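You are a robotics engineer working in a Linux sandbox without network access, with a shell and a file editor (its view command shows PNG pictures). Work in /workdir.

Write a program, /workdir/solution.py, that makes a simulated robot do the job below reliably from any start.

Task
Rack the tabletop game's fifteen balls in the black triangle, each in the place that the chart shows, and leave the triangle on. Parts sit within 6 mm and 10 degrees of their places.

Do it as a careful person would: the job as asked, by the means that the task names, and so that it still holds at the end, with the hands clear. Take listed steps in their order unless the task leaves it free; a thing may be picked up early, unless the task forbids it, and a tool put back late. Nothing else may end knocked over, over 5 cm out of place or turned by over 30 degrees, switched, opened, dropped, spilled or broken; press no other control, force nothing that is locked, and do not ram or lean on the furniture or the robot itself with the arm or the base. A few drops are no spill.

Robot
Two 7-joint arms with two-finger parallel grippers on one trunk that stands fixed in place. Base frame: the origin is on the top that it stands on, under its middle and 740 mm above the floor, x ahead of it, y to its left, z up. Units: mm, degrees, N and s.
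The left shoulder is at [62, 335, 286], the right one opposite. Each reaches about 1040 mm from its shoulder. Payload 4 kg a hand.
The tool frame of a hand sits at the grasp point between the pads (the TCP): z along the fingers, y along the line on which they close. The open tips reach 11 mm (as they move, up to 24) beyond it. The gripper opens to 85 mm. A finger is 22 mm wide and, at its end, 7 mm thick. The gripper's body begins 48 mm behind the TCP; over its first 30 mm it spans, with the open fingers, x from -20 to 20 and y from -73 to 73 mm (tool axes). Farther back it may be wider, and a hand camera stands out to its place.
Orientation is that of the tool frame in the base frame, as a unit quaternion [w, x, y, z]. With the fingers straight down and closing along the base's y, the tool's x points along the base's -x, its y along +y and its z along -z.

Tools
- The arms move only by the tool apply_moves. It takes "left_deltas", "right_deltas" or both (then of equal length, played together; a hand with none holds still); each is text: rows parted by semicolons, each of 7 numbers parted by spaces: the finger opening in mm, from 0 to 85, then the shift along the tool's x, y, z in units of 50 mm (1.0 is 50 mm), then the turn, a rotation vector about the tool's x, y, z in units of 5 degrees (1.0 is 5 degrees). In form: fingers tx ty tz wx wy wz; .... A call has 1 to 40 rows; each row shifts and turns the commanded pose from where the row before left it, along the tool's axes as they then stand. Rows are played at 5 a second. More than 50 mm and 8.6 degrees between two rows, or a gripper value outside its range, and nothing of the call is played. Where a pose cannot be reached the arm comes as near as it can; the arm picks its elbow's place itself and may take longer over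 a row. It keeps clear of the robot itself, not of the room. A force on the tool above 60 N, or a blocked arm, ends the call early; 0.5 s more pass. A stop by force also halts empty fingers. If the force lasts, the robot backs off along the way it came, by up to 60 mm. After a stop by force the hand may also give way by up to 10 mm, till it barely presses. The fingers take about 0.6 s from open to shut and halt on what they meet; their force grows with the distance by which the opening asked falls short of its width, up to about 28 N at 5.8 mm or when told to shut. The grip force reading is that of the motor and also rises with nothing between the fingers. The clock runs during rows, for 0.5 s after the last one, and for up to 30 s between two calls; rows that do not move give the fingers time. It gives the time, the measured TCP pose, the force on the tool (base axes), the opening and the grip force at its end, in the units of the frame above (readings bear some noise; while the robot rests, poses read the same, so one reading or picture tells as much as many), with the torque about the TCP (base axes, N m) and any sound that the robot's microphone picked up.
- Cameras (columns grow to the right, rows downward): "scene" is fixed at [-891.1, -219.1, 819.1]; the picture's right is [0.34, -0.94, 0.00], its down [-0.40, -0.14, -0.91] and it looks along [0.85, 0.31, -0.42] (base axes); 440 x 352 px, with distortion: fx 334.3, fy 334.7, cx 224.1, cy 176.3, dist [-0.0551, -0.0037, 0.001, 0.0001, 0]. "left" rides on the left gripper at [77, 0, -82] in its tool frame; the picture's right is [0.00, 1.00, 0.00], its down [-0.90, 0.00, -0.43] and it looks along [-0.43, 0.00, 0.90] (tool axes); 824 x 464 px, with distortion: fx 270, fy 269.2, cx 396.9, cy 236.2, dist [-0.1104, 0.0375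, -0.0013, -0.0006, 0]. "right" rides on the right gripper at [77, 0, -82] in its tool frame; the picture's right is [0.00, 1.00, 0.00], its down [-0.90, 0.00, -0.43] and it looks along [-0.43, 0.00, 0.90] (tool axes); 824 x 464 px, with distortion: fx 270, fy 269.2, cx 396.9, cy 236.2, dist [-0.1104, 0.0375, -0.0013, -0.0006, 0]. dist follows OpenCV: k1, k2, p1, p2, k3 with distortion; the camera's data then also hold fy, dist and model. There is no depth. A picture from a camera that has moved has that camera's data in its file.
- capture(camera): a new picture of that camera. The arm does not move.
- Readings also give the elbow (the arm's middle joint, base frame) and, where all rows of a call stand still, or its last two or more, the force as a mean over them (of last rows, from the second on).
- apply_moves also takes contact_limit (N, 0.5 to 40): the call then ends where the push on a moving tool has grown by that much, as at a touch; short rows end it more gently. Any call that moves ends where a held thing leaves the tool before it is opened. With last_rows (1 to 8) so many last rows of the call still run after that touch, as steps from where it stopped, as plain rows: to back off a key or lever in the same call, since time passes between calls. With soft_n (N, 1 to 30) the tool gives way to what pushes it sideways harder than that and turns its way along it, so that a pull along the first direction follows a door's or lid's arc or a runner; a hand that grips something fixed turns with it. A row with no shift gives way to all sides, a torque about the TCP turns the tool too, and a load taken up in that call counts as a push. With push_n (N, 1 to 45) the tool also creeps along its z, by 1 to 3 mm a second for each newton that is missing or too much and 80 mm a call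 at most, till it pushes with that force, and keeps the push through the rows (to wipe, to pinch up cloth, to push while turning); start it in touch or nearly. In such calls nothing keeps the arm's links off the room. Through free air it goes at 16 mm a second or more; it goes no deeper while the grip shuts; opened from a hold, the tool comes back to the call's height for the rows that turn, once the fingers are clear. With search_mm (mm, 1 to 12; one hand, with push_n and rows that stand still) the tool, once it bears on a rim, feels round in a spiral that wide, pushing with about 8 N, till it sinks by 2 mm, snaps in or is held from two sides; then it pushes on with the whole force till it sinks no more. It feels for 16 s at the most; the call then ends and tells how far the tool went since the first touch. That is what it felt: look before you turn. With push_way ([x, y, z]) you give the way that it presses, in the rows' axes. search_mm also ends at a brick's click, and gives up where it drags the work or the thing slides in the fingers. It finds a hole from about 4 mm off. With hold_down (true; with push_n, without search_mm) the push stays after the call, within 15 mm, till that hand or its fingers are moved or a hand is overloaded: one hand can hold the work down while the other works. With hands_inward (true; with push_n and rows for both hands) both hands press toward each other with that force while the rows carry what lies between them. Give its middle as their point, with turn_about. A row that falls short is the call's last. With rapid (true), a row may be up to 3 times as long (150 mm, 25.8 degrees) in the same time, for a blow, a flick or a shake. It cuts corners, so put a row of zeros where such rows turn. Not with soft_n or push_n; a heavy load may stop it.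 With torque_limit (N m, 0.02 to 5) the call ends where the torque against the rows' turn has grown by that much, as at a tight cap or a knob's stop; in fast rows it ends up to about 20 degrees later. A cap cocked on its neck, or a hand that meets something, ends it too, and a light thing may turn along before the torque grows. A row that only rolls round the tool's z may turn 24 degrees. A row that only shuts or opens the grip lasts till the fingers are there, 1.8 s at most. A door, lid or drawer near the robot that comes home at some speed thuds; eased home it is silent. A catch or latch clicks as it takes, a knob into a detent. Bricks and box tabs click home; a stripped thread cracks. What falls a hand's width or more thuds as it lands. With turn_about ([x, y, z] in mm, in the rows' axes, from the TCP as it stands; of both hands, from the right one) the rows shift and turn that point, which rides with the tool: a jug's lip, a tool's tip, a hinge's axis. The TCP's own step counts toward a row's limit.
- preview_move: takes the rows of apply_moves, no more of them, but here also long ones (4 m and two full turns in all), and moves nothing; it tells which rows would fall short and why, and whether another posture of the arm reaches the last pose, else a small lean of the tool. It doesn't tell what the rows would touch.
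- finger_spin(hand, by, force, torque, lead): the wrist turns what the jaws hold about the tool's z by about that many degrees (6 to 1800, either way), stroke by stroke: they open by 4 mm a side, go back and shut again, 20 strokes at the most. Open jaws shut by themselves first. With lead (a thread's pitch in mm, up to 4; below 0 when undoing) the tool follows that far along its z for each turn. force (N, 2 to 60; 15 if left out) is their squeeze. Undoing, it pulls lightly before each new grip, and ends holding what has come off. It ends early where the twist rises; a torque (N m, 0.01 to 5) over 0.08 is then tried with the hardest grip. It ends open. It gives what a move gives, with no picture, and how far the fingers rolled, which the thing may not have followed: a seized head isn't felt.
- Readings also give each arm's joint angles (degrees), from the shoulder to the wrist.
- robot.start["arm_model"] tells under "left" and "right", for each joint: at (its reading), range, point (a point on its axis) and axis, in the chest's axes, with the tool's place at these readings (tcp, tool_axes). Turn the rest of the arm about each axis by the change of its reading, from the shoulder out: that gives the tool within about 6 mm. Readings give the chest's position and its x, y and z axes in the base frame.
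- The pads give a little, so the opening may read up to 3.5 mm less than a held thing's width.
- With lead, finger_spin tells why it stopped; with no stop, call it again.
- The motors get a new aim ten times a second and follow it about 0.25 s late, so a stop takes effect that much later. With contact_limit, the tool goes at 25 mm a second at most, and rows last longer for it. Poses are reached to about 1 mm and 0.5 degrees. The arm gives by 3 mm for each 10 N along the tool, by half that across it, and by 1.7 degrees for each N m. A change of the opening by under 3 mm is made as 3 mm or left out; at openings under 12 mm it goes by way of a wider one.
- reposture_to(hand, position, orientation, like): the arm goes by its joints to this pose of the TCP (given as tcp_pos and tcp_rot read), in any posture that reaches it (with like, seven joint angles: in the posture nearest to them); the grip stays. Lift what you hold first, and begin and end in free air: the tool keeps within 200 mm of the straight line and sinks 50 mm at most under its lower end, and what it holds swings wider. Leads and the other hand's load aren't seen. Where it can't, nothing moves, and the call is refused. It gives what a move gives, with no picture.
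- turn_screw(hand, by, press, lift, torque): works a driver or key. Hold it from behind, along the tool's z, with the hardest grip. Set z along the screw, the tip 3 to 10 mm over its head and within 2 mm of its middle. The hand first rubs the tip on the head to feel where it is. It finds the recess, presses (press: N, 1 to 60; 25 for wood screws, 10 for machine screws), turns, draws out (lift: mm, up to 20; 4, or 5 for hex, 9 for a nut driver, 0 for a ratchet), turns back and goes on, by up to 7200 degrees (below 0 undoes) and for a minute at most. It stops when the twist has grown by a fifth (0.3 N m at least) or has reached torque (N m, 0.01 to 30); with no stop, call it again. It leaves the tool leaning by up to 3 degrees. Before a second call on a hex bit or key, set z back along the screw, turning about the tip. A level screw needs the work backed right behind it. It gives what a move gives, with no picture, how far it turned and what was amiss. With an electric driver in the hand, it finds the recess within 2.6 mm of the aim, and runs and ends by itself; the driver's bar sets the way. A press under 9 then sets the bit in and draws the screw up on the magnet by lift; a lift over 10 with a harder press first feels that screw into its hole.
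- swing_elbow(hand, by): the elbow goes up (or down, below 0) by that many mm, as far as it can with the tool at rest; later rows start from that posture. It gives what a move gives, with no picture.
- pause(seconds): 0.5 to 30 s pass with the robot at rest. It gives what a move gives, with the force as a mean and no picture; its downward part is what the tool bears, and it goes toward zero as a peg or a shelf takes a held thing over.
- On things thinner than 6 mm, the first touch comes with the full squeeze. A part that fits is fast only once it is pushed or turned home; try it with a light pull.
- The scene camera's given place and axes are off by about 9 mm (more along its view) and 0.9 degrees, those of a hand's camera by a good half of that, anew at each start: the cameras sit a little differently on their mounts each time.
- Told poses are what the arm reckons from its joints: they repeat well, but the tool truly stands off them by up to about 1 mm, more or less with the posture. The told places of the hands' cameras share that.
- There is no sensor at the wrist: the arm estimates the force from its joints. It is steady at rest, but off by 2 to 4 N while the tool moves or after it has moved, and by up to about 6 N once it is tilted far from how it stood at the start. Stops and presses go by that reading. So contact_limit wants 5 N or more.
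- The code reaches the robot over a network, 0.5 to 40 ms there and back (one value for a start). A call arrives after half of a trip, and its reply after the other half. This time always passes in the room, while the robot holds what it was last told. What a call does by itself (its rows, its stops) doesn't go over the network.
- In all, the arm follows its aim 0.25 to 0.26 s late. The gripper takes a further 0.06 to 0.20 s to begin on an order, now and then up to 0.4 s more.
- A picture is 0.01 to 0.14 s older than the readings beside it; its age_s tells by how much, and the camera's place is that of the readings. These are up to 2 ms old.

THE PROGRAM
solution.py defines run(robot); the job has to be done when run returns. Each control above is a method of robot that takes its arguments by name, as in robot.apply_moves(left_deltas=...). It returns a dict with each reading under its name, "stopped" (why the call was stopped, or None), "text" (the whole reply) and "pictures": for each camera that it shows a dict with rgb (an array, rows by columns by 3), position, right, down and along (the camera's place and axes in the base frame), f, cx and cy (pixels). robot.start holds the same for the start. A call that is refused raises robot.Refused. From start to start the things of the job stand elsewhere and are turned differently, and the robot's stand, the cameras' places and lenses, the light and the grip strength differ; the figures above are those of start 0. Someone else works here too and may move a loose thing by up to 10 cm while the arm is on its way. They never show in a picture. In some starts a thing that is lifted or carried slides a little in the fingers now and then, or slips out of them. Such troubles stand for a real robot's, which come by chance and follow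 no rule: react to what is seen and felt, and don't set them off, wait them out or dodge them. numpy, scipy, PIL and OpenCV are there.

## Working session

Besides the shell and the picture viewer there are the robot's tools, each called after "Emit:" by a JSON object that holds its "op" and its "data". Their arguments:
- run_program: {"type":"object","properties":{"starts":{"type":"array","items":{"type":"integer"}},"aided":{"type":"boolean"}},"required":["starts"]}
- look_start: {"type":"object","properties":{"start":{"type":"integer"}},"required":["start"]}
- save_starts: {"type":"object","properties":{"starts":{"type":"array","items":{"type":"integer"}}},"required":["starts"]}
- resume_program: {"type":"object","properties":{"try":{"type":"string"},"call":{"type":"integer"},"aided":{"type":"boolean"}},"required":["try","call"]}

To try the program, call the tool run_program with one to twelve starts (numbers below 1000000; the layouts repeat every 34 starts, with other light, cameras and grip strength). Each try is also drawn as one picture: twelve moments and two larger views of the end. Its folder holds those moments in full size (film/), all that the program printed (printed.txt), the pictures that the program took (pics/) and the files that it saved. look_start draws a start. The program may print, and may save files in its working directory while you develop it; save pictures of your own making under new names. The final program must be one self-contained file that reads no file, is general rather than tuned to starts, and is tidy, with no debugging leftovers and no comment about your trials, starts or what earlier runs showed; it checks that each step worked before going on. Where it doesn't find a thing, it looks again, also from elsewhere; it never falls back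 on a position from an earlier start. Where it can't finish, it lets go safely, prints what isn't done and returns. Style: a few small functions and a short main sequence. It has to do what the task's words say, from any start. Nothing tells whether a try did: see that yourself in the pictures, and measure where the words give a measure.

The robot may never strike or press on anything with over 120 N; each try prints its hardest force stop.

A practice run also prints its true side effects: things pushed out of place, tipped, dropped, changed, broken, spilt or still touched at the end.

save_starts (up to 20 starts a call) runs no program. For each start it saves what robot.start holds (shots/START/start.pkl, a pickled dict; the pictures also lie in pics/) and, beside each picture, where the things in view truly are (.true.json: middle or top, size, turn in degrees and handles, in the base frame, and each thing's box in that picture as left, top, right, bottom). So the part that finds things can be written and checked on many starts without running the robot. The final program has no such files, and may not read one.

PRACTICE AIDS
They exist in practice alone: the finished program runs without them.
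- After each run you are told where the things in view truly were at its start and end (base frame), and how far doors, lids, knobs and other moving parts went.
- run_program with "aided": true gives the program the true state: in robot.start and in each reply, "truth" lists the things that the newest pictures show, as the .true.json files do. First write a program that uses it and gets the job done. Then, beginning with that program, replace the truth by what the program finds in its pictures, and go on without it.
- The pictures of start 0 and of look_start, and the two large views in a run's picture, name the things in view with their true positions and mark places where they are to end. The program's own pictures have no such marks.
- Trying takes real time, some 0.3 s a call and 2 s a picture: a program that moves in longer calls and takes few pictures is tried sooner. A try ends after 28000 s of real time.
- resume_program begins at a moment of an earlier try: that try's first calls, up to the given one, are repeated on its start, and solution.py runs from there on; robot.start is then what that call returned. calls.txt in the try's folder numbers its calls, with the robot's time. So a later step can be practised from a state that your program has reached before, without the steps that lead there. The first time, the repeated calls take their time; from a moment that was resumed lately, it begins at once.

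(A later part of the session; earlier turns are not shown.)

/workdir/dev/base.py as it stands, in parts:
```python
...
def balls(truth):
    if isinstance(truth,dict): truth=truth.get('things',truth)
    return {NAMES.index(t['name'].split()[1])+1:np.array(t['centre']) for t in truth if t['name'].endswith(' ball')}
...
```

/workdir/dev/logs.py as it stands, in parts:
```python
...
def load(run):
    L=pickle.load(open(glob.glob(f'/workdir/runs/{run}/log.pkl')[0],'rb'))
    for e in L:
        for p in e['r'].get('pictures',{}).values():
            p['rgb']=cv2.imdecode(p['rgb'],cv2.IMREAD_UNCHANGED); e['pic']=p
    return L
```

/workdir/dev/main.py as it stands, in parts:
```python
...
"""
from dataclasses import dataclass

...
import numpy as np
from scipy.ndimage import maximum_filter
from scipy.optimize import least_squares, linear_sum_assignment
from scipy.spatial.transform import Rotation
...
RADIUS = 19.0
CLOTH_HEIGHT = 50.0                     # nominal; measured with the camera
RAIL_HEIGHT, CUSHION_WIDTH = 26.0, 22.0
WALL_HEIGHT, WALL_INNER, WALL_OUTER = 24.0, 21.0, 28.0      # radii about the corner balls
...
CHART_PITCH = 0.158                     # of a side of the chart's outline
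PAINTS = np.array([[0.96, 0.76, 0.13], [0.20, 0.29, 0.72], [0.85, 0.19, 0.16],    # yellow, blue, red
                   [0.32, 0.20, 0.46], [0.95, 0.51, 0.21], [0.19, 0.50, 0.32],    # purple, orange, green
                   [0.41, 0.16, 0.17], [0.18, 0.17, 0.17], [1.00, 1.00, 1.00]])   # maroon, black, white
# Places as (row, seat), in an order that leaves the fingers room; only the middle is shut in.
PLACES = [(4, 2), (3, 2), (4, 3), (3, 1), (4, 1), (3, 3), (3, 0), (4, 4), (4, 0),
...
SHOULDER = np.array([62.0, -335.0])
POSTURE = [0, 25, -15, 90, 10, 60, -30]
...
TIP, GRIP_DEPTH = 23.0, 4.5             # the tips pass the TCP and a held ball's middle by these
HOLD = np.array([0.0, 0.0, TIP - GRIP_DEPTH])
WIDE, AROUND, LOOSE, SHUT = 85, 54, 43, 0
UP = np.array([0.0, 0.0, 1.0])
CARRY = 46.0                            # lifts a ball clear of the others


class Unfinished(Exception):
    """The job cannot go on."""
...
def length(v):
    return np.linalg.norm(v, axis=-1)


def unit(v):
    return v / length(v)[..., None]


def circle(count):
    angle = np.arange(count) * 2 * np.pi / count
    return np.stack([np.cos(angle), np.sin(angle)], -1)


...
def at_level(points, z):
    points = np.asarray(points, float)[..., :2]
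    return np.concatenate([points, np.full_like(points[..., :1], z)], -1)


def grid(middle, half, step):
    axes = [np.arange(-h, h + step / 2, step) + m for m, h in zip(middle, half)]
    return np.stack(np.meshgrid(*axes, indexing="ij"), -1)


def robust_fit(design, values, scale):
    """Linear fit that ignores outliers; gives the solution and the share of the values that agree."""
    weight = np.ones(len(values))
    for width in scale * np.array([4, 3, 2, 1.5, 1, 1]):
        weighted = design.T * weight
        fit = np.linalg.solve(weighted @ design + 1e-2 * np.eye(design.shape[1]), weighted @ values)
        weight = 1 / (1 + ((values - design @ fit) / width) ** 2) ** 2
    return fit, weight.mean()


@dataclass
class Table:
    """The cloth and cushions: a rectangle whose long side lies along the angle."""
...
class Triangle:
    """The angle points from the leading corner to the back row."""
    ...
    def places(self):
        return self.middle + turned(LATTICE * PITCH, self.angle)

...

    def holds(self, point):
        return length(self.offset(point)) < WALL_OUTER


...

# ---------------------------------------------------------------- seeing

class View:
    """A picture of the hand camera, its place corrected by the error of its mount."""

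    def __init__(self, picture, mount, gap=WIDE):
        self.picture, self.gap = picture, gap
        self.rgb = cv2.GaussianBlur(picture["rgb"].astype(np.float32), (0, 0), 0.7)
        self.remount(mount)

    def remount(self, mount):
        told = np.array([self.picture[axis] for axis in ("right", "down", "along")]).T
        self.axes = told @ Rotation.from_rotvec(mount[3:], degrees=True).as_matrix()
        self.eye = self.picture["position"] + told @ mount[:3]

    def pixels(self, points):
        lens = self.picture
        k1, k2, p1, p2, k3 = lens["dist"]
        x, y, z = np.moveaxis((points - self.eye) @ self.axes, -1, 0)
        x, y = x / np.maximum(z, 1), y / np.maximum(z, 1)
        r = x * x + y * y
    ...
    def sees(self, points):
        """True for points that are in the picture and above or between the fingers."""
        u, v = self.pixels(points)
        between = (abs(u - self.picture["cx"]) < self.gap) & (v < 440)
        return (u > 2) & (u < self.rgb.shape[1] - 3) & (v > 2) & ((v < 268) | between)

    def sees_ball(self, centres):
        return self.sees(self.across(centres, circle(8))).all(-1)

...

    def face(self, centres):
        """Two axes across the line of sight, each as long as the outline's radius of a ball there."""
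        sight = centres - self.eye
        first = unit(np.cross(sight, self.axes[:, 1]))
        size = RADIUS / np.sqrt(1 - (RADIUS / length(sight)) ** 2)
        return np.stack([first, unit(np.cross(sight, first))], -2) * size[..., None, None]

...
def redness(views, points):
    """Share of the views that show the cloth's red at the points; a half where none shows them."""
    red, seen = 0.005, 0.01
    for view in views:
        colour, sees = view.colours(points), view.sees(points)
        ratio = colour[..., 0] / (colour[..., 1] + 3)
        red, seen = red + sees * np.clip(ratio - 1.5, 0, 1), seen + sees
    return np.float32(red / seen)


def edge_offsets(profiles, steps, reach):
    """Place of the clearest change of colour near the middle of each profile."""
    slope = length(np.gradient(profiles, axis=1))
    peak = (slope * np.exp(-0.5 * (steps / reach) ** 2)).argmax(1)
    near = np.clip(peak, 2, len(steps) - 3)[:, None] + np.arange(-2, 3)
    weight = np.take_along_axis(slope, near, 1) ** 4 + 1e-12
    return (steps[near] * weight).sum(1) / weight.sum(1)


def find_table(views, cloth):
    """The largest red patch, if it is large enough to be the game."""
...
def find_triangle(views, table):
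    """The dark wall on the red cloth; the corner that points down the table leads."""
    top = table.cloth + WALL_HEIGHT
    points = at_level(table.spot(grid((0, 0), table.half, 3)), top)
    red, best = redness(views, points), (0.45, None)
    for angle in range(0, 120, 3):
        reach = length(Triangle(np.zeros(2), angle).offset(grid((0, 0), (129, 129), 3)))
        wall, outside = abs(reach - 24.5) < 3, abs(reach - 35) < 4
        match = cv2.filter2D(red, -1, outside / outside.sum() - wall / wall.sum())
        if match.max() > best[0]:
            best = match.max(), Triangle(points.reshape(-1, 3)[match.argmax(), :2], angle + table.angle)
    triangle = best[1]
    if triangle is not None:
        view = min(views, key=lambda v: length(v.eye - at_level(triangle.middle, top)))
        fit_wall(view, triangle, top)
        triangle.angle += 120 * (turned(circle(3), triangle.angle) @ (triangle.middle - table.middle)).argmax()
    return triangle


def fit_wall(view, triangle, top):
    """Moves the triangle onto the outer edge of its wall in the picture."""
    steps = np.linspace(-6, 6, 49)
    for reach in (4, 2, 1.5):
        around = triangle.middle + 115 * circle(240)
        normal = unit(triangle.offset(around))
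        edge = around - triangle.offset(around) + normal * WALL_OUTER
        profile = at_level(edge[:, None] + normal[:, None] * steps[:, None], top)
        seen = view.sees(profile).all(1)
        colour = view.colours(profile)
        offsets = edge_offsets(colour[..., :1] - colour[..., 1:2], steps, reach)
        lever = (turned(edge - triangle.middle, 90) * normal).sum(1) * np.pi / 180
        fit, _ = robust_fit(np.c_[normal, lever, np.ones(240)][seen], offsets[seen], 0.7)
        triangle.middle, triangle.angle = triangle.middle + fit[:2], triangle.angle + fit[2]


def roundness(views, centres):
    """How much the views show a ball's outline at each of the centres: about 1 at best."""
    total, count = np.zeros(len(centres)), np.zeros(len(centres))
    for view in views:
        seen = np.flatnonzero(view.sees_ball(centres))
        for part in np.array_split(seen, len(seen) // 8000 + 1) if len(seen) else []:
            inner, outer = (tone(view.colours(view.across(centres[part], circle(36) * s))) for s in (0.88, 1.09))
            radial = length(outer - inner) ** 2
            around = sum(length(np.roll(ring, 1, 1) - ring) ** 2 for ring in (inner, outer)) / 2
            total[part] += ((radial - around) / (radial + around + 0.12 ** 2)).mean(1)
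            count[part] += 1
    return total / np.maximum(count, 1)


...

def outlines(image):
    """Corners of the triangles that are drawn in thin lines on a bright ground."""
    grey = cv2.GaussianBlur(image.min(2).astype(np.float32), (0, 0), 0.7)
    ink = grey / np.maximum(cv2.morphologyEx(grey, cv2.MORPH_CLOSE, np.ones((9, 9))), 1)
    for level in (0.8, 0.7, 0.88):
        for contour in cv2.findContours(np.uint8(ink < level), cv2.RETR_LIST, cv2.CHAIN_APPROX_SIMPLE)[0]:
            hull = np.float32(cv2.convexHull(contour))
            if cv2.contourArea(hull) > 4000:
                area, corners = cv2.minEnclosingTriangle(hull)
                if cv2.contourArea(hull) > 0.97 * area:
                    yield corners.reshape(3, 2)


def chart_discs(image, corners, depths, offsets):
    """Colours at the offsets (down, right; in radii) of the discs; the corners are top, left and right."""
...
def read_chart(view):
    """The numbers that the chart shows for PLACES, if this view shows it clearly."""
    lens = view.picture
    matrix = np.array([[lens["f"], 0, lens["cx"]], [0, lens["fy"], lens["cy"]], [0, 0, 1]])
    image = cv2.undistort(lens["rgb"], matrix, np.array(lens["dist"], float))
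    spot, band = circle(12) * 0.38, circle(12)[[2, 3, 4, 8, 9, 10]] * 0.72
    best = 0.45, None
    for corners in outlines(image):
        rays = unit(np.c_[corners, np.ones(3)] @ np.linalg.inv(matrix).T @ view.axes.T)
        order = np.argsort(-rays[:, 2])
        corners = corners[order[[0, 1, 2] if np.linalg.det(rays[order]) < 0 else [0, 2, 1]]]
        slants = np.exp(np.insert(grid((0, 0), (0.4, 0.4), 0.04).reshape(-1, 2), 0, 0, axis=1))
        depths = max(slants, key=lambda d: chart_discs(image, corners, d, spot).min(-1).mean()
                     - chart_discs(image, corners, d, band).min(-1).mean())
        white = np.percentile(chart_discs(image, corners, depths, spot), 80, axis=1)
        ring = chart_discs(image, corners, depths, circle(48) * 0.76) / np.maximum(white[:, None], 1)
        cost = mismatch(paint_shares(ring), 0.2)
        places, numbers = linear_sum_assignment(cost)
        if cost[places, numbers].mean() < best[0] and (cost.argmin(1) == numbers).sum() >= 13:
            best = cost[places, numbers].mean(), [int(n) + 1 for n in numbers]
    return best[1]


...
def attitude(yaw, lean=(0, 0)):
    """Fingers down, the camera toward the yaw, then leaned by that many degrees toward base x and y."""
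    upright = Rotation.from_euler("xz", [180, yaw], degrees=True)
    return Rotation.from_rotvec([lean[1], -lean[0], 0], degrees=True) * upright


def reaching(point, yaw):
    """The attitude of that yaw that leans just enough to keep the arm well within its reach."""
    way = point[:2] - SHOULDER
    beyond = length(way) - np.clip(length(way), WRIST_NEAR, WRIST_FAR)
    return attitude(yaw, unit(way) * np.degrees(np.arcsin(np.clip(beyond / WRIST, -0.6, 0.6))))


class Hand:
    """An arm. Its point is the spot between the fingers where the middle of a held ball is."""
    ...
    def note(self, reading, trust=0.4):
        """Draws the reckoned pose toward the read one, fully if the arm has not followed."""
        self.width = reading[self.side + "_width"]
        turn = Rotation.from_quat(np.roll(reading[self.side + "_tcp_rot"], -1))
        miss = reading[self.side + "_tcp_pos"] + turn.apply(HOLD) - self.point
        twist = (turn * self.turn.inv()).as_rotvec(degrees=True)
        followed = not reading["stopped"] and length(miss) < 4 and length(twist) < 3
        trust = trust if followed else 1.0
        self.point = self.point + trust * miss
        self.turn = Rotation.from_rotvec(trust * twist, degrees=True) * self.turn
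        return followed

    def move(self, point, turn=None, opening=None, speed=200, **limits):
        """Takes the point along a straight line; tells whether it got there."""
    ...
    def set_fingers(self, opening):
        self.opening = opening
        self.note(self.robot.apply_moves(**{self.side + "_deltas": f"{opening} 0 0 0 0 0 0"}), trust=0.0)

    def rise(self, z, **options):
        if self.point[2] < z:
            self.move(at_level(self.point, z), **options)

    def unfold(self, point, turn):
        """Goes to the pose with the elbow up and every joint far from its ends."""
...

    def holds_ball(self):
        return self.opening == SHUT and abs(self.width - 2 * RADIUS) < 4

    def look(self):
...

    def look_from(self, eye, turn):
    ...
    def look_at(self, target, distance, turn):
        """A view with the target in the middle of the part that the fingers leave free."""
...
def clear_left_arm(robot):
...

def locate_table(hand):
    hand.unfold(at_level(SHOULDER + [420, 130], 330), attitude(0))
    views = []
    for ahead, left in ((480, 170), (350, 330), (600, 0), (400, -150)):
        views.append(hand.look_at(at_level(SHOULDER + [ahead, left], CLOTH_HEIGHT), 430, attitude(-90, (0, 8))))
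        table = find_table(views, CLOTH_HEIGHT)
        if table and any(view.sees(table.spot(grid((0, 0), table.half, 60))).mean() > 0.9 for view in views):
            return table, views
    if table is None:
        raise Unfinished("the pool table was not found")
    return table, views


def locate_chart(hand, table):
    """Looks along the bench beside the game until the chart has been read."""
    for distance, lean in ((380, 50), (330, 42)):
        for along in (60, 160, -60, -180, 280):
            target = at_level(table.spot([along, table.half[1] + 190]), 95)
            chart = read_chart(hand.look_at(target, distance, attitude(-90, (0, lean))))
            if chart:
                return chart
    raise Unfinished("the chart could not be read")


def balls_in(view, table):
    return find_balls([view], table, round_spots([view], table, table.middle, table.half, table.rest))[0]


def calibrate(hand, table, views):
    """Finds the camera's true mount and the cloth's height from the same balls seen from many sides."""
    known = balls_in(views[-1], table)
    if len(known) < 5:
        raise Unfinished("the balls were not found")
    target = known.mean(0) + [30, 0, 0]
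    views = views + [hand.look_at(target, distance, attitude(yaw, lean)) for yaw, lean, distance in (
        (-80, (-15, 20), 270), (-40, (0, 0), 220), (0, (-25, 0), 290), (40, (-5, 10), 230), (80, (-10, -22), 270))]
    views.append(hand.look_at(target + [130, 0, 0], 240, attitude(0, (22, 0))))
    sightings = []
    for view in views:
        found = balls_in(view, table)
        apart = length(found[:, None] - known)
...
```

View /tmp/a.png

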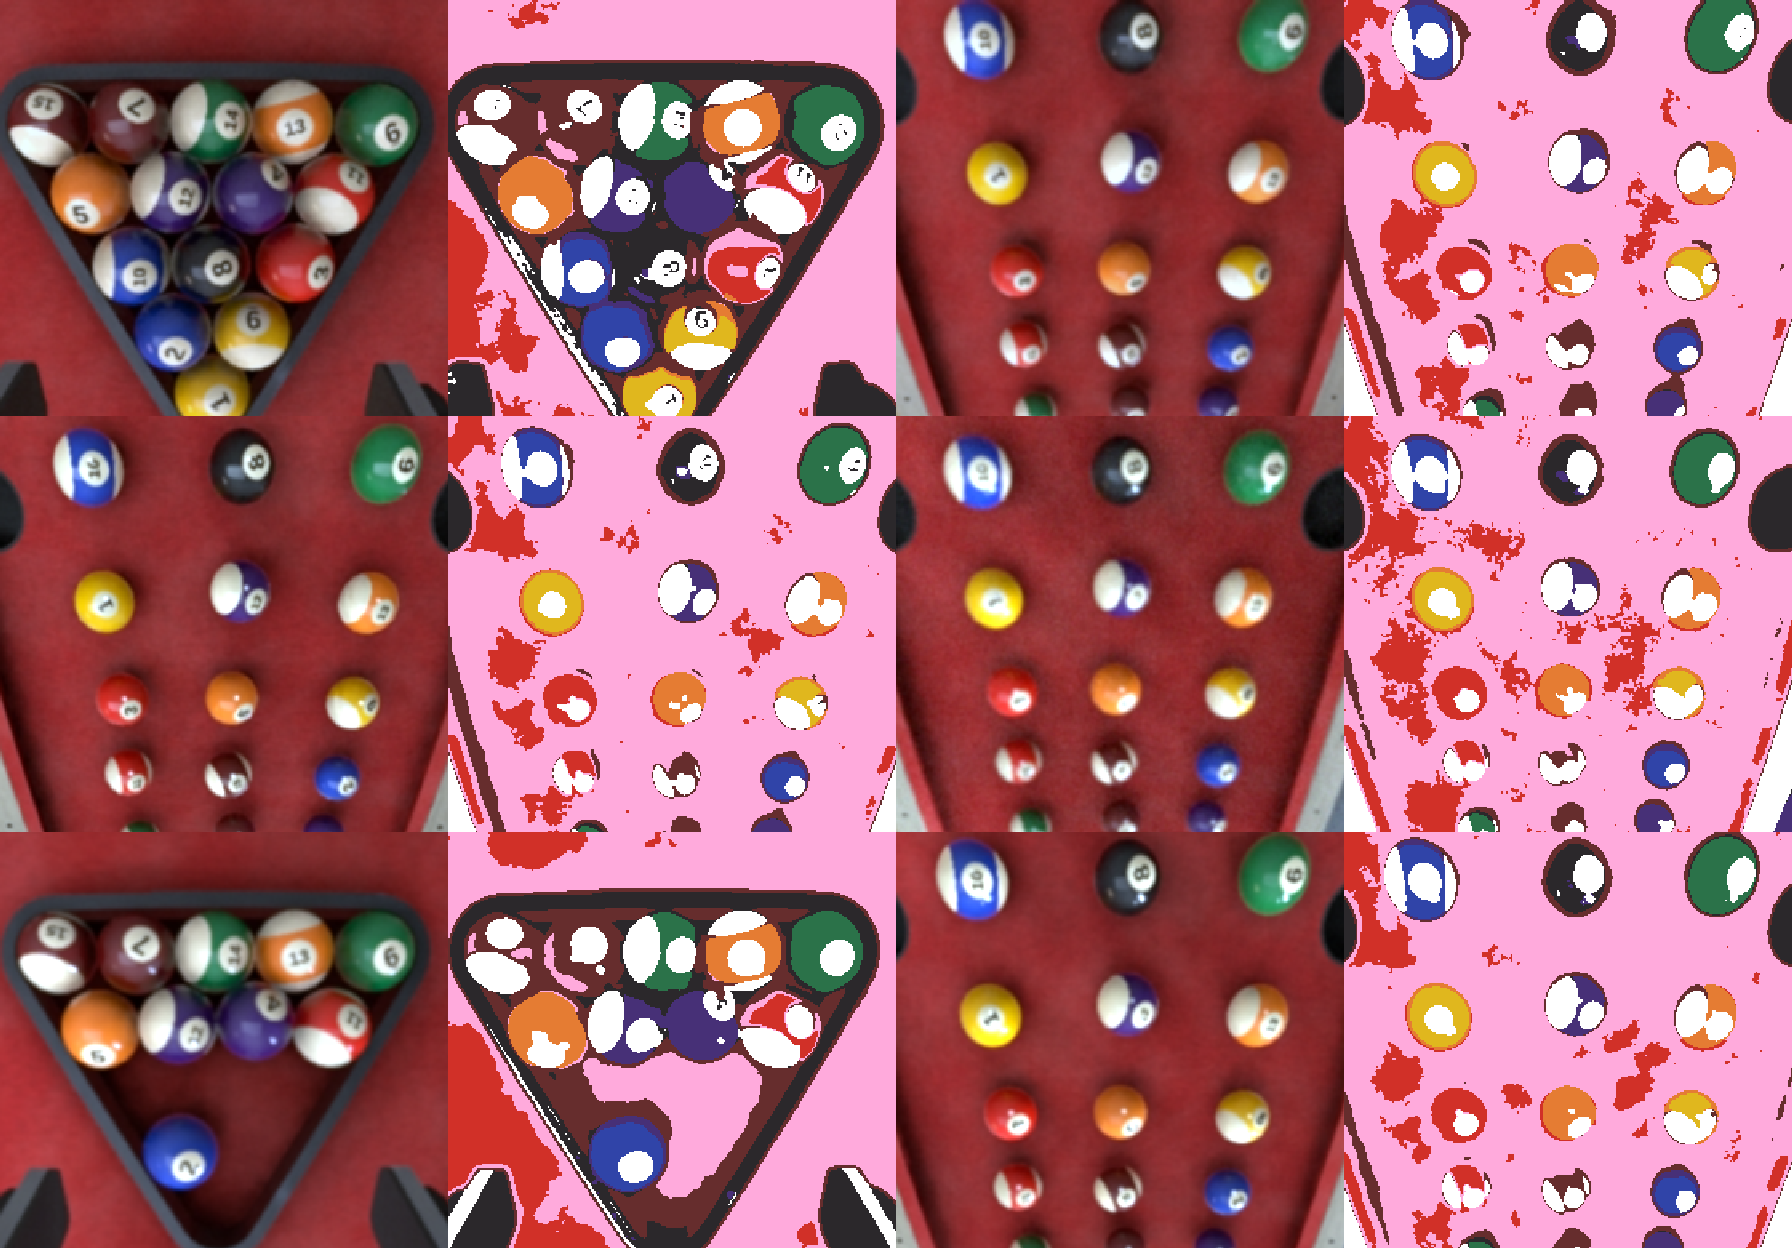

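```bash
cd /workdir; cp dev/main.py dev/main_v1.py; python - <<'EOF'
s=open('dev/main.py').read()
def between(a,b,new):
    global s
    i=s.index(a); j=s.index(b,i) if b else len(s)
    s=s[:i]+new+s[j:]
s=s.replace("from scipy.ndimage import maximum_filter\n","")
between("PAINTS = ","# Places as",'''CLOTH = np.array([0.59, 0.19, 0.20])    # colours are shares of the balls' white
PAINTS = np.array([[0.88, 0.72, 0.12], [0.19, 0.27, 0.66], [0.82, 0.19, 0.16],    # yellow, blue, red
                   [0.28, 0.19, 0.47], [0.90, 0.49, 0.20], [0.17, 0.45, 0.29],    # purple, orange, green
                   [0.40, 0.18, 0.18], [0.17, 0.16, 0.17]])                       # maroon, black
WHITE = len(PAINTS)
''')
s=s.replace("WIDE, AROUND, LOOSE, SHUT = 85, 54, 43, 0","WIDE, AROUND, LOOSE, SHUT = 85, 48, 43, 0")
s=s.replace("CARRY = 46.0                            # lifts a ball clear of the others\n","""CARRY = 46.0                            # lifts a ball clear of the others
STROKE = 13.0                           # the fingertips can roll a ball this far
TOLERANCE = 4.5
""")
between("def robust_fit","@dataclass",'''def robust_fit(design, values, scale):
    """Linear fit that ignores outliers."""
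    weight = np.ones(len(values))
    for width in scale * np.array([4, 3, 2, 1.5, 1, 1]):
        weighted = design.T * weight
        fit = np.linalg.solve(weighted @ design + 1e-2 * np.eye(design.shape[1]), weighted @ values)
        weight = 1 / (1 + ((values - design @ fit) / width) ** 2) ** 2
    return fit


''')
between("    def holds(self, point):","# ---------------------------------------------------------------- seeing",'''    def reach(self, points):
        return length(self.offset(points))

    def overlap(self, centres):
        """How deep balls that lie on the cloth there would cut into the wall."""
        reach = self.reach(centres)
        return np.minimum(reach + RADIUS - WALL_INNER, WALL_OUTER + RADIUS - reach)


@dataclass
class Scene:
    table: Table
    triangle: Triangle
    balls: dict

    def others(self, number):
        return np.reshape([centre for n, centre in self.balls.items() if n != number], (-1, 3))

    def raised(self, number):
        return self.balls[number][2] > self.table.rest + 1

    def overhead(self, point):
        """The spot above the point at which a carried ball clears everything."""
        return at_level(point, self.others(None)[:, 2].max() + CARRY)

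    def gap(self, centres, number):
        """Room between the ball of that number, were it at the centres, and the nearest other."""
        return length(centres[..., None, :] - self.others(number)).min(-1, initial=1000) - 2 * RADIUS

    def height(self, points, number, margin=1.2):
        """Top of whatever stands under the points, but for the ball of that number."""
        top = self.table.cloth + margin + RAIL_HEIGHT * (self.table.room(points) < margin)
        reach = self.triangle.reach(points)
        top += WALL_HEIGHT * ((reach > WALL_INNER - margin) & (reach < WALL_OUTER + margin))
        others = self.others(number)
        dome = (RADIUS + margin) ** 2 - length(points[..., None, :2] - others[:, :2]) ** 2
        return np.maximum(top, np.where(dome > 0, others[:, 2] + abs(dome) ** 0.5, 0).max(-1, initial=0))


''')
between("class View:","    def remount",'''class View:
    """A picture of the hand camera: its colours scaled by the cloth's, its place corrected for its mount."""

    def __init__(self, picture, mount, opening=WIDE):
        self.picture, self.opening = picture, opening
        rgb = cv2.GaussianBlur(picture["rgb"].astype(np.float32), (0, 0), 0.7)
        red = rgb[rgb[..., 0] > 2.5 * rgb[..., 1] + 10]
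        self.rgb = np.float32(rgb * CLOTH / (np.median(red, 0) + 0.1) if len(red) > 5000 else rgb / 200)
        self.remount(mount)

''')
s=s.replace("< self.gap)","< self.opening)")
between("    def face(self","def edge_offsets",'''    def weight(self, centres):
        """Near balls that are seen from above count most; those not wholly in view, not at all."""
        way = self.eye - centres
        return self.sees_ball(centres) * unit(way)[..., 2] ** 8 * (200 / length(way)) ** 2

    def across(self, centres, offsets):
        """Points seen at the offsets, in radii, from the middle of balls at the centres."""
        sight = centres - self.eye
        first = unit(np.cross(sight, self.axes[:, 1]))
        size = RADIUS / np.sqrt(1 - (RADIUS / length(sight)) ** 2)
        face = np.stack([first, unit(np.cross(sight, first))], -2) * size[..., None, None]
        return centres[..., None, :] + offsets @ face


def redness(views, points):
    """Share of the views that show the cloth's red at the points; a half where none shows them."""
    red, seen = 0.005, 0.01
    for view in views:
        colour, sees = view.colours(points), view.sees(points)
        ratio = colour[..., 0] / (colour[..., 1] + 0.015)
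        red, seen = red + sees * np.clip(1.15 * ratio - 1.5, 0, 1), seen + sees
    return np.float32(red / seen)


''')
s=s.replace("    slope = length(np.gradient(profiles, axis=1))","    slope = abs(np.gradient(profiles, axis=1))").replace("** 4 + 1e-12","** 4 + 1e-20")
s=s.replace("reach = length(Triangle(np.zeros(2), angle).offset(grid((0, 0), (129, 129), 3)))","reach = Triangle(np.zeros(2), angle).reach(grid((0, 0), (129, 129), 3))")
s=s.replace("edge_offsets(colour[..., :1] - colour[..., 1:2], steps, reach)","edge_offsets(colour[..., 0] - colour[..., 1], steps, reach)").replace("fit, _ = robust_fit(np.c_[normal","fit = robust_fit(np.c_[normal")
between("def roundness(","def outlines(",'''def blend(views, centres, measure):
    """The weighted mean of measure(view, centres) over the views that show a ball at each centre."""
    total, count = 0, np.full((len(centres), 1), 1e-9)
    for view in views:
        weight = view.weight(centres)[:, None]
        for part in np.array_split(np.flatnonzero(weight), 8):
            if len(part):
                values = measure(view, centres[part]).reshape(len(part), -1)
                total = np.zeros((len(centres), values.shape[1])) if np.isscalar(total) else total
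                total[part] += values * weight[part]
        count += weight
    return total / count


def roundness(views, centres, band):
    """How much the views show a ball's outline, to within that share of its radius: about 1 at best."""
    def measure(view, centres):
        inner, outer = (np.log(view.colours(view.across(centres, circle(36) * size)) + 0.1)
                        for size in (1 - band, 1 + band))
        radial = length(outer - inner) ** 2
        around = sum(length(np.roll(ring, 1, 1) - ring) ** 2 for ring in (inner, outer)) / 2
        return ((radial - around) / (radial + around + 0.04)).mean(1)

    return blend(views, centres, measure)[:, 0]


def pinpoint(views, centre, half, axes=np.eye(3)):
    """The centre, moved along the axes by half at most, at which the ball's outline is sharpest."""
    points = centre + grid(np.zeros(len(half)), half, 0.7).reshape(-1, len(half)) @ axes[:len(half)]
    sharpness = roundness(views, points, 0.03)
    weight = np.exp((sharpness - sharpness.max()) / 0.02)
    return weight @ points / weight.sum()


def paints(colours):
    """For each colour a row that is true for its paint, lit or shaded, or for WHITE."""
    def hue(colours):
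        return colours - 0.8 * colours.mean(-1, keepdims=True)

    nearest = length(hue(colours)[..., None, :] - hue(np.r_[PAINTS, 0.68 * PAINTS])).argmin(-1) % len(PAINTS)
    white = (colours.min(-1) > 0.5) | (colours.min(-1) > np.maximum(0.38, 0.8 * colours.max(-1)))
    return np.where(white, WHITE, nearest)[..., None] == np.arange(WHITE + 1)


DISC = grid((0, 0), (0.84, 0.84), 0.105).reshape(-1, 2)
DISC = DISC[length(DISC) < 0.85]


def looks(view, centres):
    """Of balls at the centres: the shares of the paints and of white, and how pale the palest spot is."""
    colours = view.colours(view.across(centres, DISC))
    return np.c_[paints(colours).mean(1), colours.min(2).max(1)]


def stripe_white(view, centres):
    """Share of white that lies outside of the two opposite number spots, wherever these may be."""
    def lifted(offsets):
        return np.c_[offsets, np.sqrt(1 - length(offsets) ** 2)]

    outside = abs(lifted(DISC) @ lifted(np.r_[DISC, 0.93 * circle(30), 0.999 * circle(30)]).T) < 0.82
    return (paints(view.colours(view.across(centres, DISC)))[..., WHITE] @ (outside / len(DISC))).min(1)


def mismatch(shares, striped):
    """How badly the shares of paint and the odds of a stripe fit the balls 1 to 15: 0 at best."""
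    paint = shares[:, :WHITE] / np.maximum(shares[:, :WHITE].sum(1, keepdims=True), 0.01)
    return 1 - paint[:, np.arange(15) % 8] + 0.5 * abs(striped - (np.arange(15) > 7))


def find_balls(views, table, spots):
    """Number to centre, for the balls that lie near any of the spots."""
    outline = roundness(views, spots, 0.1) - 0.1 * (spots[:, 2] > table.rest + 1)
    spots, outline = spots[outline > 0.1], outline[outline > 0.1]
    if not len(spots):
        return {}
    seen = blend(views, spots, looks)
    score = (outline + seen[:, :WHITE].max(1) + seen[:, WHITE] - 0.9) * (seen[:, -1] > 0.32)
    centres, scores = [], []
    while score.max() > 0:
        spot = spots[score.argmax()]
        centre = pinpoint(views, spot, (3.5, 3.5, 8.4) if spot[2] > table.rest + 1 else (3.5, 3.5))
        if table.rest + 1 < centre[2] < table.rest + 9:
            centre = pinpoint(views, at_level(centre, table.rest), (3.5, 3.5))
        centres.append(centre)
        scores.append([score.max()])
        score[length(spots - centre) < 2 * RADIUS - 3] = 0
    if not centres:
        return {}
    centres = np.array(centres)
    cost = mismatch(blend(views, centres, looks), np.clip(blend(views, centres, stripe_white) / 0.25, 0, 1))
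    pairs = linear_sum_assignment(cost - 0.5 * np.array(scores))
    return {int(n) + 1: centres[i] for i, n in zip(*pairs) if cost[i, n] < 0.8}


def resting_spots(table, triangle=None):
    """Where balls can lie: on the cloth and, given the triangle, also heaped up in it."""
    spots = table.spot(grid((0, 0), table.half - CUSHION_WIDTH - RADIUS + 8, 3)).reshape(-1, 3)
    if triangle is None:
        return spots
    heap = spots[triangle.reach(spots) < WALL_OUTER]
    return np.r_[spots[triangle.overlap(spots) < 2], heap + 16 * UP, heap + 31 * UP]


''')
between("        white = np.percentile(chart_discs","        places, numbers",'''        white = np.percentile(chart_discs(image, corners, depths, spot), 80, axis=1)
        ring = chart_discs(image, corners, depths, circle(48) * 0.76) / np.maximum(white[:, None], 1)
        shares = paints(ring).mean(1)
        cost = mismatch(shares, np.clip(shares[:, WHITE:] / 0.4, 0, 1))
''')
s=s.replace("""        self.width = reading[self.side + "_width"]
""","""        self.width, self.joints = reading[self.side + "_width"], reading[self.side + "_joint angles"]
""")
between("def locate_table(",None,'''def locate_table(hand):
    hand.unfold(at_level(SHOULDER + [420, 130], 330), attitude(0))
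    views, table = [], None
    for ahead, left in ((480, 170), (350, 330), (600, 0), (400, -150)):
        views.append(hand.look_at(at_level(SHOULDER + [ahead, left], CLOTH_HEIGHT), 430, attitude(-90, (0, 8))))
        table = find_table(views, CLOTH_HEIGHT)
        if table and views[-1].sees(resting_spots(table)).mean() > 0.9:
            break
    if table is None:
        raise Unfinished("the pool table was not found")
    return table


def locate_chart(hand, table):
    """Looks along the bench beside the game until the chart has been read."""
    for distance, lean in ((380, 50), (330, 42)):
        for along in (60, 160, -60, -180, 280):
            target = at_level(table.spot([along, table.half[1] + 190]), 95)
            chart = read_chart(hand.look_at(target, distance, attitude(-90, (0, lean))))
            if chart:
                return chart
    raise Unfinished("the chart could not be read")


def calibrate(hand, table):
    """Finds the camera's true mount and the cloth's height from the same balls seen from many sides."""
    views = [hand.look_at(table.spot([along, 0]), distance, attitude(yaw, lean)) for along, distance, yaw, lean in (
        (-80, 260, -135, (-10, 10)), (-80, 330, -90, (-15, 15)), (-80, 240, -45, (0, 0)), (-80, 290, 0, (-25, 0)),
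        (40, 260, 0, (18, 0)), (-80, 240, 45, (-5, 10)), (-80, 330, 90, (-10, -15)), (-80, 260, 135, (-10, -10)))]

    def misses(guess):
        centres = at_level(guess[7:].reshape(-1, 2), guess[6])
        for view in views:
            view.remount(guess[:6])
        return np.concatenate([np.subtract(view.pixels(centres[n - 1]), pixel) for view, n, pixel in sightings]
                              + [guess[:6] / [20, 20, 20, 3, 3, 3]])

    for _ in range(2):
        found = [find_balls([view], table, resting_spots(table)) for view in views]
        sightings = [(view, n, view.pixels(balls[n])) for view, balls in zip(views, found) for n in balls]
        known = [np.median([balls[n][:2] for balls in found if n in balls] or [table.middle], 0) for n in range(1, 16)]
        fit = least_squares(misses, np.r_[hand.mount, table.rest, np.ravel(known)], loss="cauchy", f_scale=0.7).x
        hand.mount, table.cloth, miss = fit[:6], fit[6] - RADIUS, np.median(abs(misses(fit)))
    if len(sightings) < 30 or miss > 1:
        raise Unfinished("the camera could not be calibrated")
    return Scene(table, find_triangle(views, table), {})


def survey(hand, scene):
    """Finds the table, the triangle and the balls anew, looking from elsewhere while something is missing."""
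    table, triangle, best = scene.table, scene.triangle, None
    for yaw, aside in ((0, 0), (0, 25), (45, -25), (-45, 0)):
        above = at_level(triangle.middle if triangle else table.spot([table.half[0] / 2, 0]), table.rest)
        views = [hand.look_from(above + [10, aside, 215], attitude(yaw, (17, 0))),
                 hand.look_from(above + [-90, -aside, 290], attitude(yaw, (15, 0))),
                 hand.look_from(table.spot([10, aside]) + 300 * UP, attitude(yaw, (-12, 0)))]
        if abs(hand.joints[2] - POSTURE[2]) > 45:
            hand.unfold(hand.point, hand.turn)
        table = find_table(views, table.cloth) or table
        triangle = find_triangle(views, table)
        if triangle and length(triangle.middle - above[:2]) < 40:
            scene = Scene(table, triangle, find_balls(views, table, resting_spots(table, triangle)))
            if len(scene.balls) == 15 or any(map(scene.raised, scene.balls)):
                return scene
            best = scene if best is None or len(scene.balls) >= len(best.balls) else best
    if best is None or not best.balls:
        raise Unfinished("the triangle and the balls were not found")
    return best


def best_approach(scene, number, centre, opening, yaws=range(-90, 91, 10)):
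    """The attitude that lets the fingers come lowest round a ball there, and how far short they stay."""
    finger = np.array([[x, side * y, GRIP_DEPTH - back] for x in np.linspace(-11, 11, 9) for side in (-1, 1)
                       for y in np.linspace(RADIUS, opening / 2 + 7, 5) for back in (0, 12)])

    def shortfall(yaw):
        points = centre + reaching(centre, yaw).apply(finger)
        return max(0.0, (scene.height(points, number) - points[:, 2]).max())

    yaw = min(yaws, key=lambda yaw: shortfall(yaw) + abs(yaw) / 100)
    return reaching(centre, yaw), shortfall(yaw)


def can_grip(scene, number, centre):
    return best_approach(scene, number, centre, AROUND + 2)[1] < 1


def pick(hand, scene, number):
    """Grips and lifts the ball after a last look at it; tells whether it is in the hand."""
    centre = scene.balls[number]
    turn, short = best_approach(scene, number, centre, AROUND + 2)
    hand.move(scene.overhead(centre) + 10 * UP, turn, AROUND)
    near = at_level(grid(centre[:2], (9, 9), 3).reshape(-1, 2), centre[2])
    seen = find_balls([hand.look()], replace(scene.table, cloth=centre[2] - RADIUS), near)
    seen = [ball for n, ball in seen.items() if n % 8 == number % 8 and length(ball - centre) < 6]
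    if seen and hand.move(seen[0] + short * UP, speed=25, contact_limit=10):
        hand.set_fingers(SHUT)
        if not hand.holds_ball():
            hand.set_fingers(AROUND)
    hand.move(scene.overhead(hand.point), speed=80)
    return hand.holds_ball()


def wall_in_place(view, scene):
    around = scene.triangle.middle + 115 * circle(90)
    offset = scene.triangle.offset(around)
    wall = at_level(around - offset + unit(offset) * (WALL_INNER + WALL_OUTER) / 2, scene.table.cloth + WALL_HEIGHT)
    return np.mean(redness([view], wall)[view.sees(wall)] > 0.6) < 0.25


def put(hand, scene, number, target):
    """Carries the held ball to the target and lets it go as low as the fingers have room, if all is well there."""
    racking = scene.triangle.reach(target) < WALL_INNER
    turn, short = best_approach(scene, number, target, LOOSE, (scene.triangle.angle + [0, 60, 120] + 90) % 180 - 90)
    hand.move(scene.overhead(target), turn, speed=120)
    if hand.holds_ball():
        view = hand.look()
        if racking and not wall_in_place(view, scene):
            return False
        slid = turn.inv().apply(pinpoint([view], hand.point, (7, 7), turn.as_matrix().T[[0, 2]]) - hand.point)
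        release = target + (short + 0.3) * UP - turn.apply(np.sign(slid) * np.maximum(abs(slid) - 2, 0) * [1, 0, 0])
        hand.move(release + 12 * UP, speed=25, contact_limit=8) and hand.move(release, speed=15, contact_limit=8)
        if racking and hand.holds_ball() and hand.point[2] > release[2] + 8:
            hand.move(scene.overhead(hand.point), speed=60)
            return False
    hand.set_fingers(LOOSE)
    hand.move(scene.overhead(hand.point) + 30 * UP, speed=70)
    return True


def parking(scene, number):
    """The nearest spot on the open cloth with room all round."""
    spots = resting_spots(scene.table)
    room = np.min([scene.gap(spots, number), scene.table.room(spots) - 45, scene.triangle.reach(spots) - 55], 0)
    return spots[(np.minimum(room, 28) - length(spots - scene.balls[number]) / 100).argmax()]


def carry(hand, scene, number, target=None):
    """Takes the ball to the target, or to the open cloth if there is none or it proves to be blocked."""
    if pick(hand, scene, number) and (target is None or not put(hand, scene, number, target)):
        put(hand, scene, number, parking(scene, number))


def roll(hand, scene, number, way):
    """Presses the ball down on the cloth with the shut fingertips and rolls it that way."""
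    centre = at_level(scene.balls[number], scene.table.rest)
    turn = reaching(centre, (np.degrees(np.arctan2(way[1], way[0])) + 90) % 180 - 90)
    along = way - turn.apply(UP) * (turn.apply(UP) @ way)
    start = centre - turn.apply(UP) * (RADIUS + SHUT_TIP - 1.5) - along / 2
    hand.move(scene.overhead(start), turn, SHUT)
    if hand.move(start, speed=20, contact_limit=14):
        hand.move(start + way + along, speed=12, contact_limit=14)
    hand.move(scene.overhead(hand.point) + 30 * UP, speed=40)


def free_rolls(scene, number):
    """The ways that the ball can be rolled without shoving anything."""
    ways = at_level(np.concatenate([circle(36) * reach for reach in np.arange(3, STROKE + 1)]), 0)
    path = scene.balls[number] + ways[:, None] * np.linspace(0, 1, 5)[:, None]
    cut = np.maximum(-scene.gap(path, number), scene.triangle.overlap(path))
    return ways[cut.max(1) <= np.maximum(cut[:, 0], 1.0)]


def tidy(hand, scene, targets, strays):
    """One step toward order among the balls that lie in the triangle but not in their places."""
    for n in sorted(filter(scene.raised, strays), key=lambda n: -scene.balls[n][2]):
        if can_grip(scene, n, scene.balls[n]):
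            return carry(hand, scene, n)
        return roll(hand, scene, n, np.zeros(3))
    miss = {n: length(targets[n] - scene.balls[n]) for n in strays}
    for n in strays:
        if miss[n] > 2 * STROKE and can_grip(scene, n, scene.balls[n]):
            return carry(hand, scene, n)
    rolls = [(n, way) for n in strays for way in free_rolls(scene, n)]
    gains = [miss[n] - length(targets[n] - scene.balls[n] - way) for n, way in rolls]
    if rolls and max(gains) > 2.5:
        return roll(hand, scene, *rolls[np.argmax(gains)])
    for n in strays + [n for n in reversed(targets) if n in scene.balls]:
        if scene.triangle.reach(scene.balls[n]) < WALL_INNER and can_grip(scene, n, scene.balls[n]):
            return carry(hand, scene, n)
    raise Unfinished(f"balls {strays} are shut in at wrong places")


def rack_balls(hand, scene, chart):
    for _ in range(70):
        scene = survey(hand, scene)
        targets = dict(zip(chart, at_level(scene.triangle.places(), scene.table.rest)))
        astray = [n for n in chart if n in scene.balls and length(scene.balls[n] - targets[n]) > TOLERANCE]
        strays = [n for n in astray if scene.triangle.reach(scene.balls[n]) < WALL_OUTER + 5]
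        if strays:
            tidy(hand, scene, targets, strays)
        elif astray:
            carry(hand, scene, astray[0], targets[astray[0]])
        else:
            break
    left = sorted(astray + [n for n in chart if n not in scene.balls])
    if left:
        raise Unfinished(f"balls {left} are not in their places")


def run(robot):
    hand = Hand(robot, "right")
    try:
        clear_left_arm(robot)
        table = locate_table(hand)
        chart = locate_chart(hand, table)
        rack_balls(hand, calibrate(hand, table), chart)
        print("Done: all fifteen balls are in their places.")
    except (Unfinished, robot.Refused) as trouble:
        print("Not done:", trouble)
    hand.rise(250)
''')
s=s.replace("from dataclasses import dataclass","from dataclasses import dataclass, replace")
s=s.replace("HOLD = np.array","SHUT_TIP = 5.5                          # the shut tips pass that middle by this\nHOLD = np.array")
s=s.replace("(scene.triangle.angle + [0, 60, 120] + 90)","(scene.triangle.angle + np.array([90, 150, 210]))")
s=s.replace("        red, seen = red + sees","        red, seen = red + sees")
open('dev/main.py','w').write(s)
EOF
cat > dev/t14.py <<'EOF'
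import sys,pickle,time; sys.path.insert(0,'/workdir/dev')
from main import *
np.set_printoptions(precision=2,suppress=True,linewidth=200)
S=pickle.load(open('/tmp/surveys.pkl','rb'))
E={n:[] for n in range(1,16)}; W={n:[] for n in range(1,16)}; PL={n:[] for n in range(1,16)}; t=time.time(); T=[]
for s in S[int(sys.argv[2]) if len(sys.argv)>2 else 0::int(sys.argv[1])]:
    tb0=Table(*s['table']); vs=[View(p,s['mount']) for p in s['pics']]
    tb=find_table(vs,tb0.cloth); tr=find_triangle(vs,tb); T.append(np.r_[tb.middle-tb0.middle,tb.angle,tb.half])
    B=find_balls(vs,tb,resting_spots(tb,tr)); C=s['truth']
    bad=[(n,B[n].round() if n in B else None,C[n]) for n in range(1,16) if n not in B or length(B[n]-C[n])>5]
    if bad: print(s['run'],s['i'],'yaw0' if abs(s['pics'][0]['right'][0])<.2 else 'yawed',bad)
    for n in B:
        if length(B[n]-C[n])<5: E[n].append(length(B[n]-C[n])); W[n].append(blend(vs,B[n][None],stripe_white)[0,0]); PL[n].append(blend(vs,B[n][None],looks)[0,-1])
print('time',time.time()-t,len(T)); print('table',np.min(T,0),np.max(T,0))
print('rms ',np.array([np.sqrt(np.mean(np.square(E[n]))) for n in E])); print('max ',np.array([np.max(E[n]) for n in E]))
print('stripe',np.array([np.max(W[n]) if n<9 else np.min(W[n]) for n in E])); print('pale',np.array([np.min(PL[n]) for n in E]))
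EOF
python dev/t14.py 4 0 > /tmp/o1 2>&1 & python dev/t14.py 4 2; wait; cat /tmp/o1
```

```text
010_start11 325 yaw0 [(5, array([ 801., -228.,   69.]), array([ 759., -116.,   69.])), (13, array([ 759., -117.,   69.]), array([ 801., -228.,   69.]))]
010_start12 315 yawed [(8, array([ 823., -305.,   69.]), array([ 678., -164.,   69.]))]
010_start12 348 yawed [(8, array([ 823., -304.,   69.]), array([ 678., -164.,   69.]))]
010_start3 76 yaw0 [(8, array([ 827., -307.,   69.]), array([ 529., -172.,   69.]))]
010_start3 135 yaw0 [(8, array([ 827., -306.,   69.]), array([ 529., -172.,   69.]))]
010_start3 273 yaw0 [(8, array([ 826., -306.,   69.]), array([ 529., -172.,   69.]))]
010_start8 292 yaw0 [(8, array([824., -20.,  70.]), array([ 529., -172.,   69.]))]
time 41.42094969749451 36
table [ -8.  -2.   0. 344. 182.] [  2.   2.   0. 354. 184.]
rms  [1.68 1.87 1.6  1.81 1.53 1.65 1.81 1.91 1.4  1.51 1.65 1.61 1.55 1.65 2.  ]
max  [3.49 3.75 3.28 4.3  2.6  2.99 3.07 4.   2.72 3.1  2.73 2.94 2.43 2.96 4.12]
stripe [0.02 0.02 0.01 0.05 0.05 0.   0.04 0.01 0.14 0.13 0.09 0.11 0.04 0.04 0.13]
pale [0.88 0.8  0.84 0.62 0.92 0.85 0.76 0.85 0.91 0.92 0.92 0.92 0.93 0.93 0.92]
010_start10 24 yaw0 [(8, array([558., -17.,  69.]), array([ 578., -173.,   69.]))]
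010_start10 264 yaw0 [(8, array([878., -22.,  69.]), array([ 578., -173.,   69.]))]
010_start11 304 yaw0 [(8, array([878., -26.,  69.]), array([ 579., -172.,   69.]))]
010_start3 42 yaw0 [(8, array([ 827., -306.,   69.]), array([ 529., -172.,   69.]))]
010_start3 332 yaw0 [(8, array([ 827., -306.,   69.]), array([ 678., -164.,   69.]))]
010_start6 249 yaw0 [(7, array([ 609., -165.,   70.]), array([ 746., -127.,   69.]))]
010_start8 60 yaw0 [(8, array([821., -22.,  70.]), array([ 529., -172.,   69.]))]
010_start8 270 yaw0 [(8, array([821., -23.,  70.]), array([ 529., -172.,   69.]))]
time 40.81314182281494 36
table [ -8.   0.   0. 344. 182.] [  2.   2.   0. 354. 184.]
rms  [1.66 2.04 1.6  1.81 1.56 1.66 1.94 2.02 1.47 1.55 1.57 1.59 1.62 1.7  1.92]
max  [3.56 3.88 3.02 3.81 2.63 3.04 3.1  2.86 2.52 2.93 2.92 3.   3.07 3.12 4.21]
stripe [0.01 0.   0.01 0.06 0.04 0.   0.03 0.01 0.14 0.14 0.09 0.11 0.03 0.05 0.14]
pale [0.85 0.76 0.84 0.62 0.9  0.87 0.79 0.82 0.85 0.9  0.9  0.9  0.9  0.9  0.9 ]
```

```bash
cd /workdir; cat > dev/t15.py <<'EOF'
import sys,pickle,time; sys.path.insert(0,'/workdir/dev')
from main import *
import main
np.set_printoptions(precision=2,suppress=True,linewidth=200)
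S=pickle.load(open('/tmp/surveys.pkl','rb'))[::2]
R={n:[] for n in range(1,16)}; G=grid((0,0),(1.1,1.1),.035)
for s in S:
    vs=[View(p,s['mount']) for p in s['pics']]
    for n in range(1,16):
        c=np.array(s['truth'][n],float)
        if not any(v.sees_ball(c) for v in vs): continue
        c=pinpoint(vs,c,(3.5,3.5))[None]
        v=max(vs,key=lambda v:v.weight(c)[0])
        R[n].append((blend(vs,c,stripe_white)[0,0],v.colours(v.across(c[0],G.reshape(-1,2)).reshape(*G.shape[:2],3)),[stripe_white(v,c)[0].round(2) for v in vs if v.sees_ball(c[0])]))
rows=[]
for n in (4,5,7,13,14,11,12):
    r=sorted(R[n],key=lambda x:x[0]*(1 if n>8 else -1))[:12:2]; print(n,[np.array(x[2]) for x in r])
    rows.append(np.hstack([np.hstack([np.uint8(np.clip(x[1]*230,0,255)),np.uint8(np.r_[PAINTS,[[1,1,1]]]*255)[paints(x[1]).argmax(-1)]]) for x in r]))
cv2.imwrite('/tmp/a.png',cv2.resize(np.vstack(rows),None,fx=2,fy=2)[...,::-1])
EOF
python dev/t15.py
```

```text
4 [array([0.06, 0.03]), array([0.05, 0.04]), array([0.05, 0.03]), array([0.05, 0.03]), array([0.03, 0.03]), array([0.03, 0.03])]
5 [array([0.06, 0.02]), array([0.04, 0.04]), array([0.04, 0.01]), array([0.03, 0.01]), array([0.01, 0.01]), array([0.02, 0.01])]
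7 [array([0.04, 0.03]), array([0.04, 0.02]), array([0.04, 0.01]), array([0.04, 0.01]), array([0.03, 0.01]), array([0.03, 0.02])]
13 [array([0.02, 0.06]), array([0.03, 0.05]), array([0.13, 0.1 ]), array([0.14, 0.12]), array([0.15, 0.07]), array([0.15, 0.11])]
14 [array([0.04, 0.05]), array([0.05, 0.06]), array([0.05, 0.06]), array([0.17, 0.16]), array([0.18, 0.15]), array([0.19])]
11 [array([0.09, 0.1 ]), array([0.09, 0.1 ]), array([0.  , 0.19]), array([0. , 0.2]), array([0. , 0.2]), array([0.14, 0.16])]
12 [array([0.14, 0.1 ]), array([0.16, 0.1 ]), array([0.21, 0.17]), array([0.22, 0.16]), array([0.24, 0.2 ]), array([0.24, 0.22])]
```

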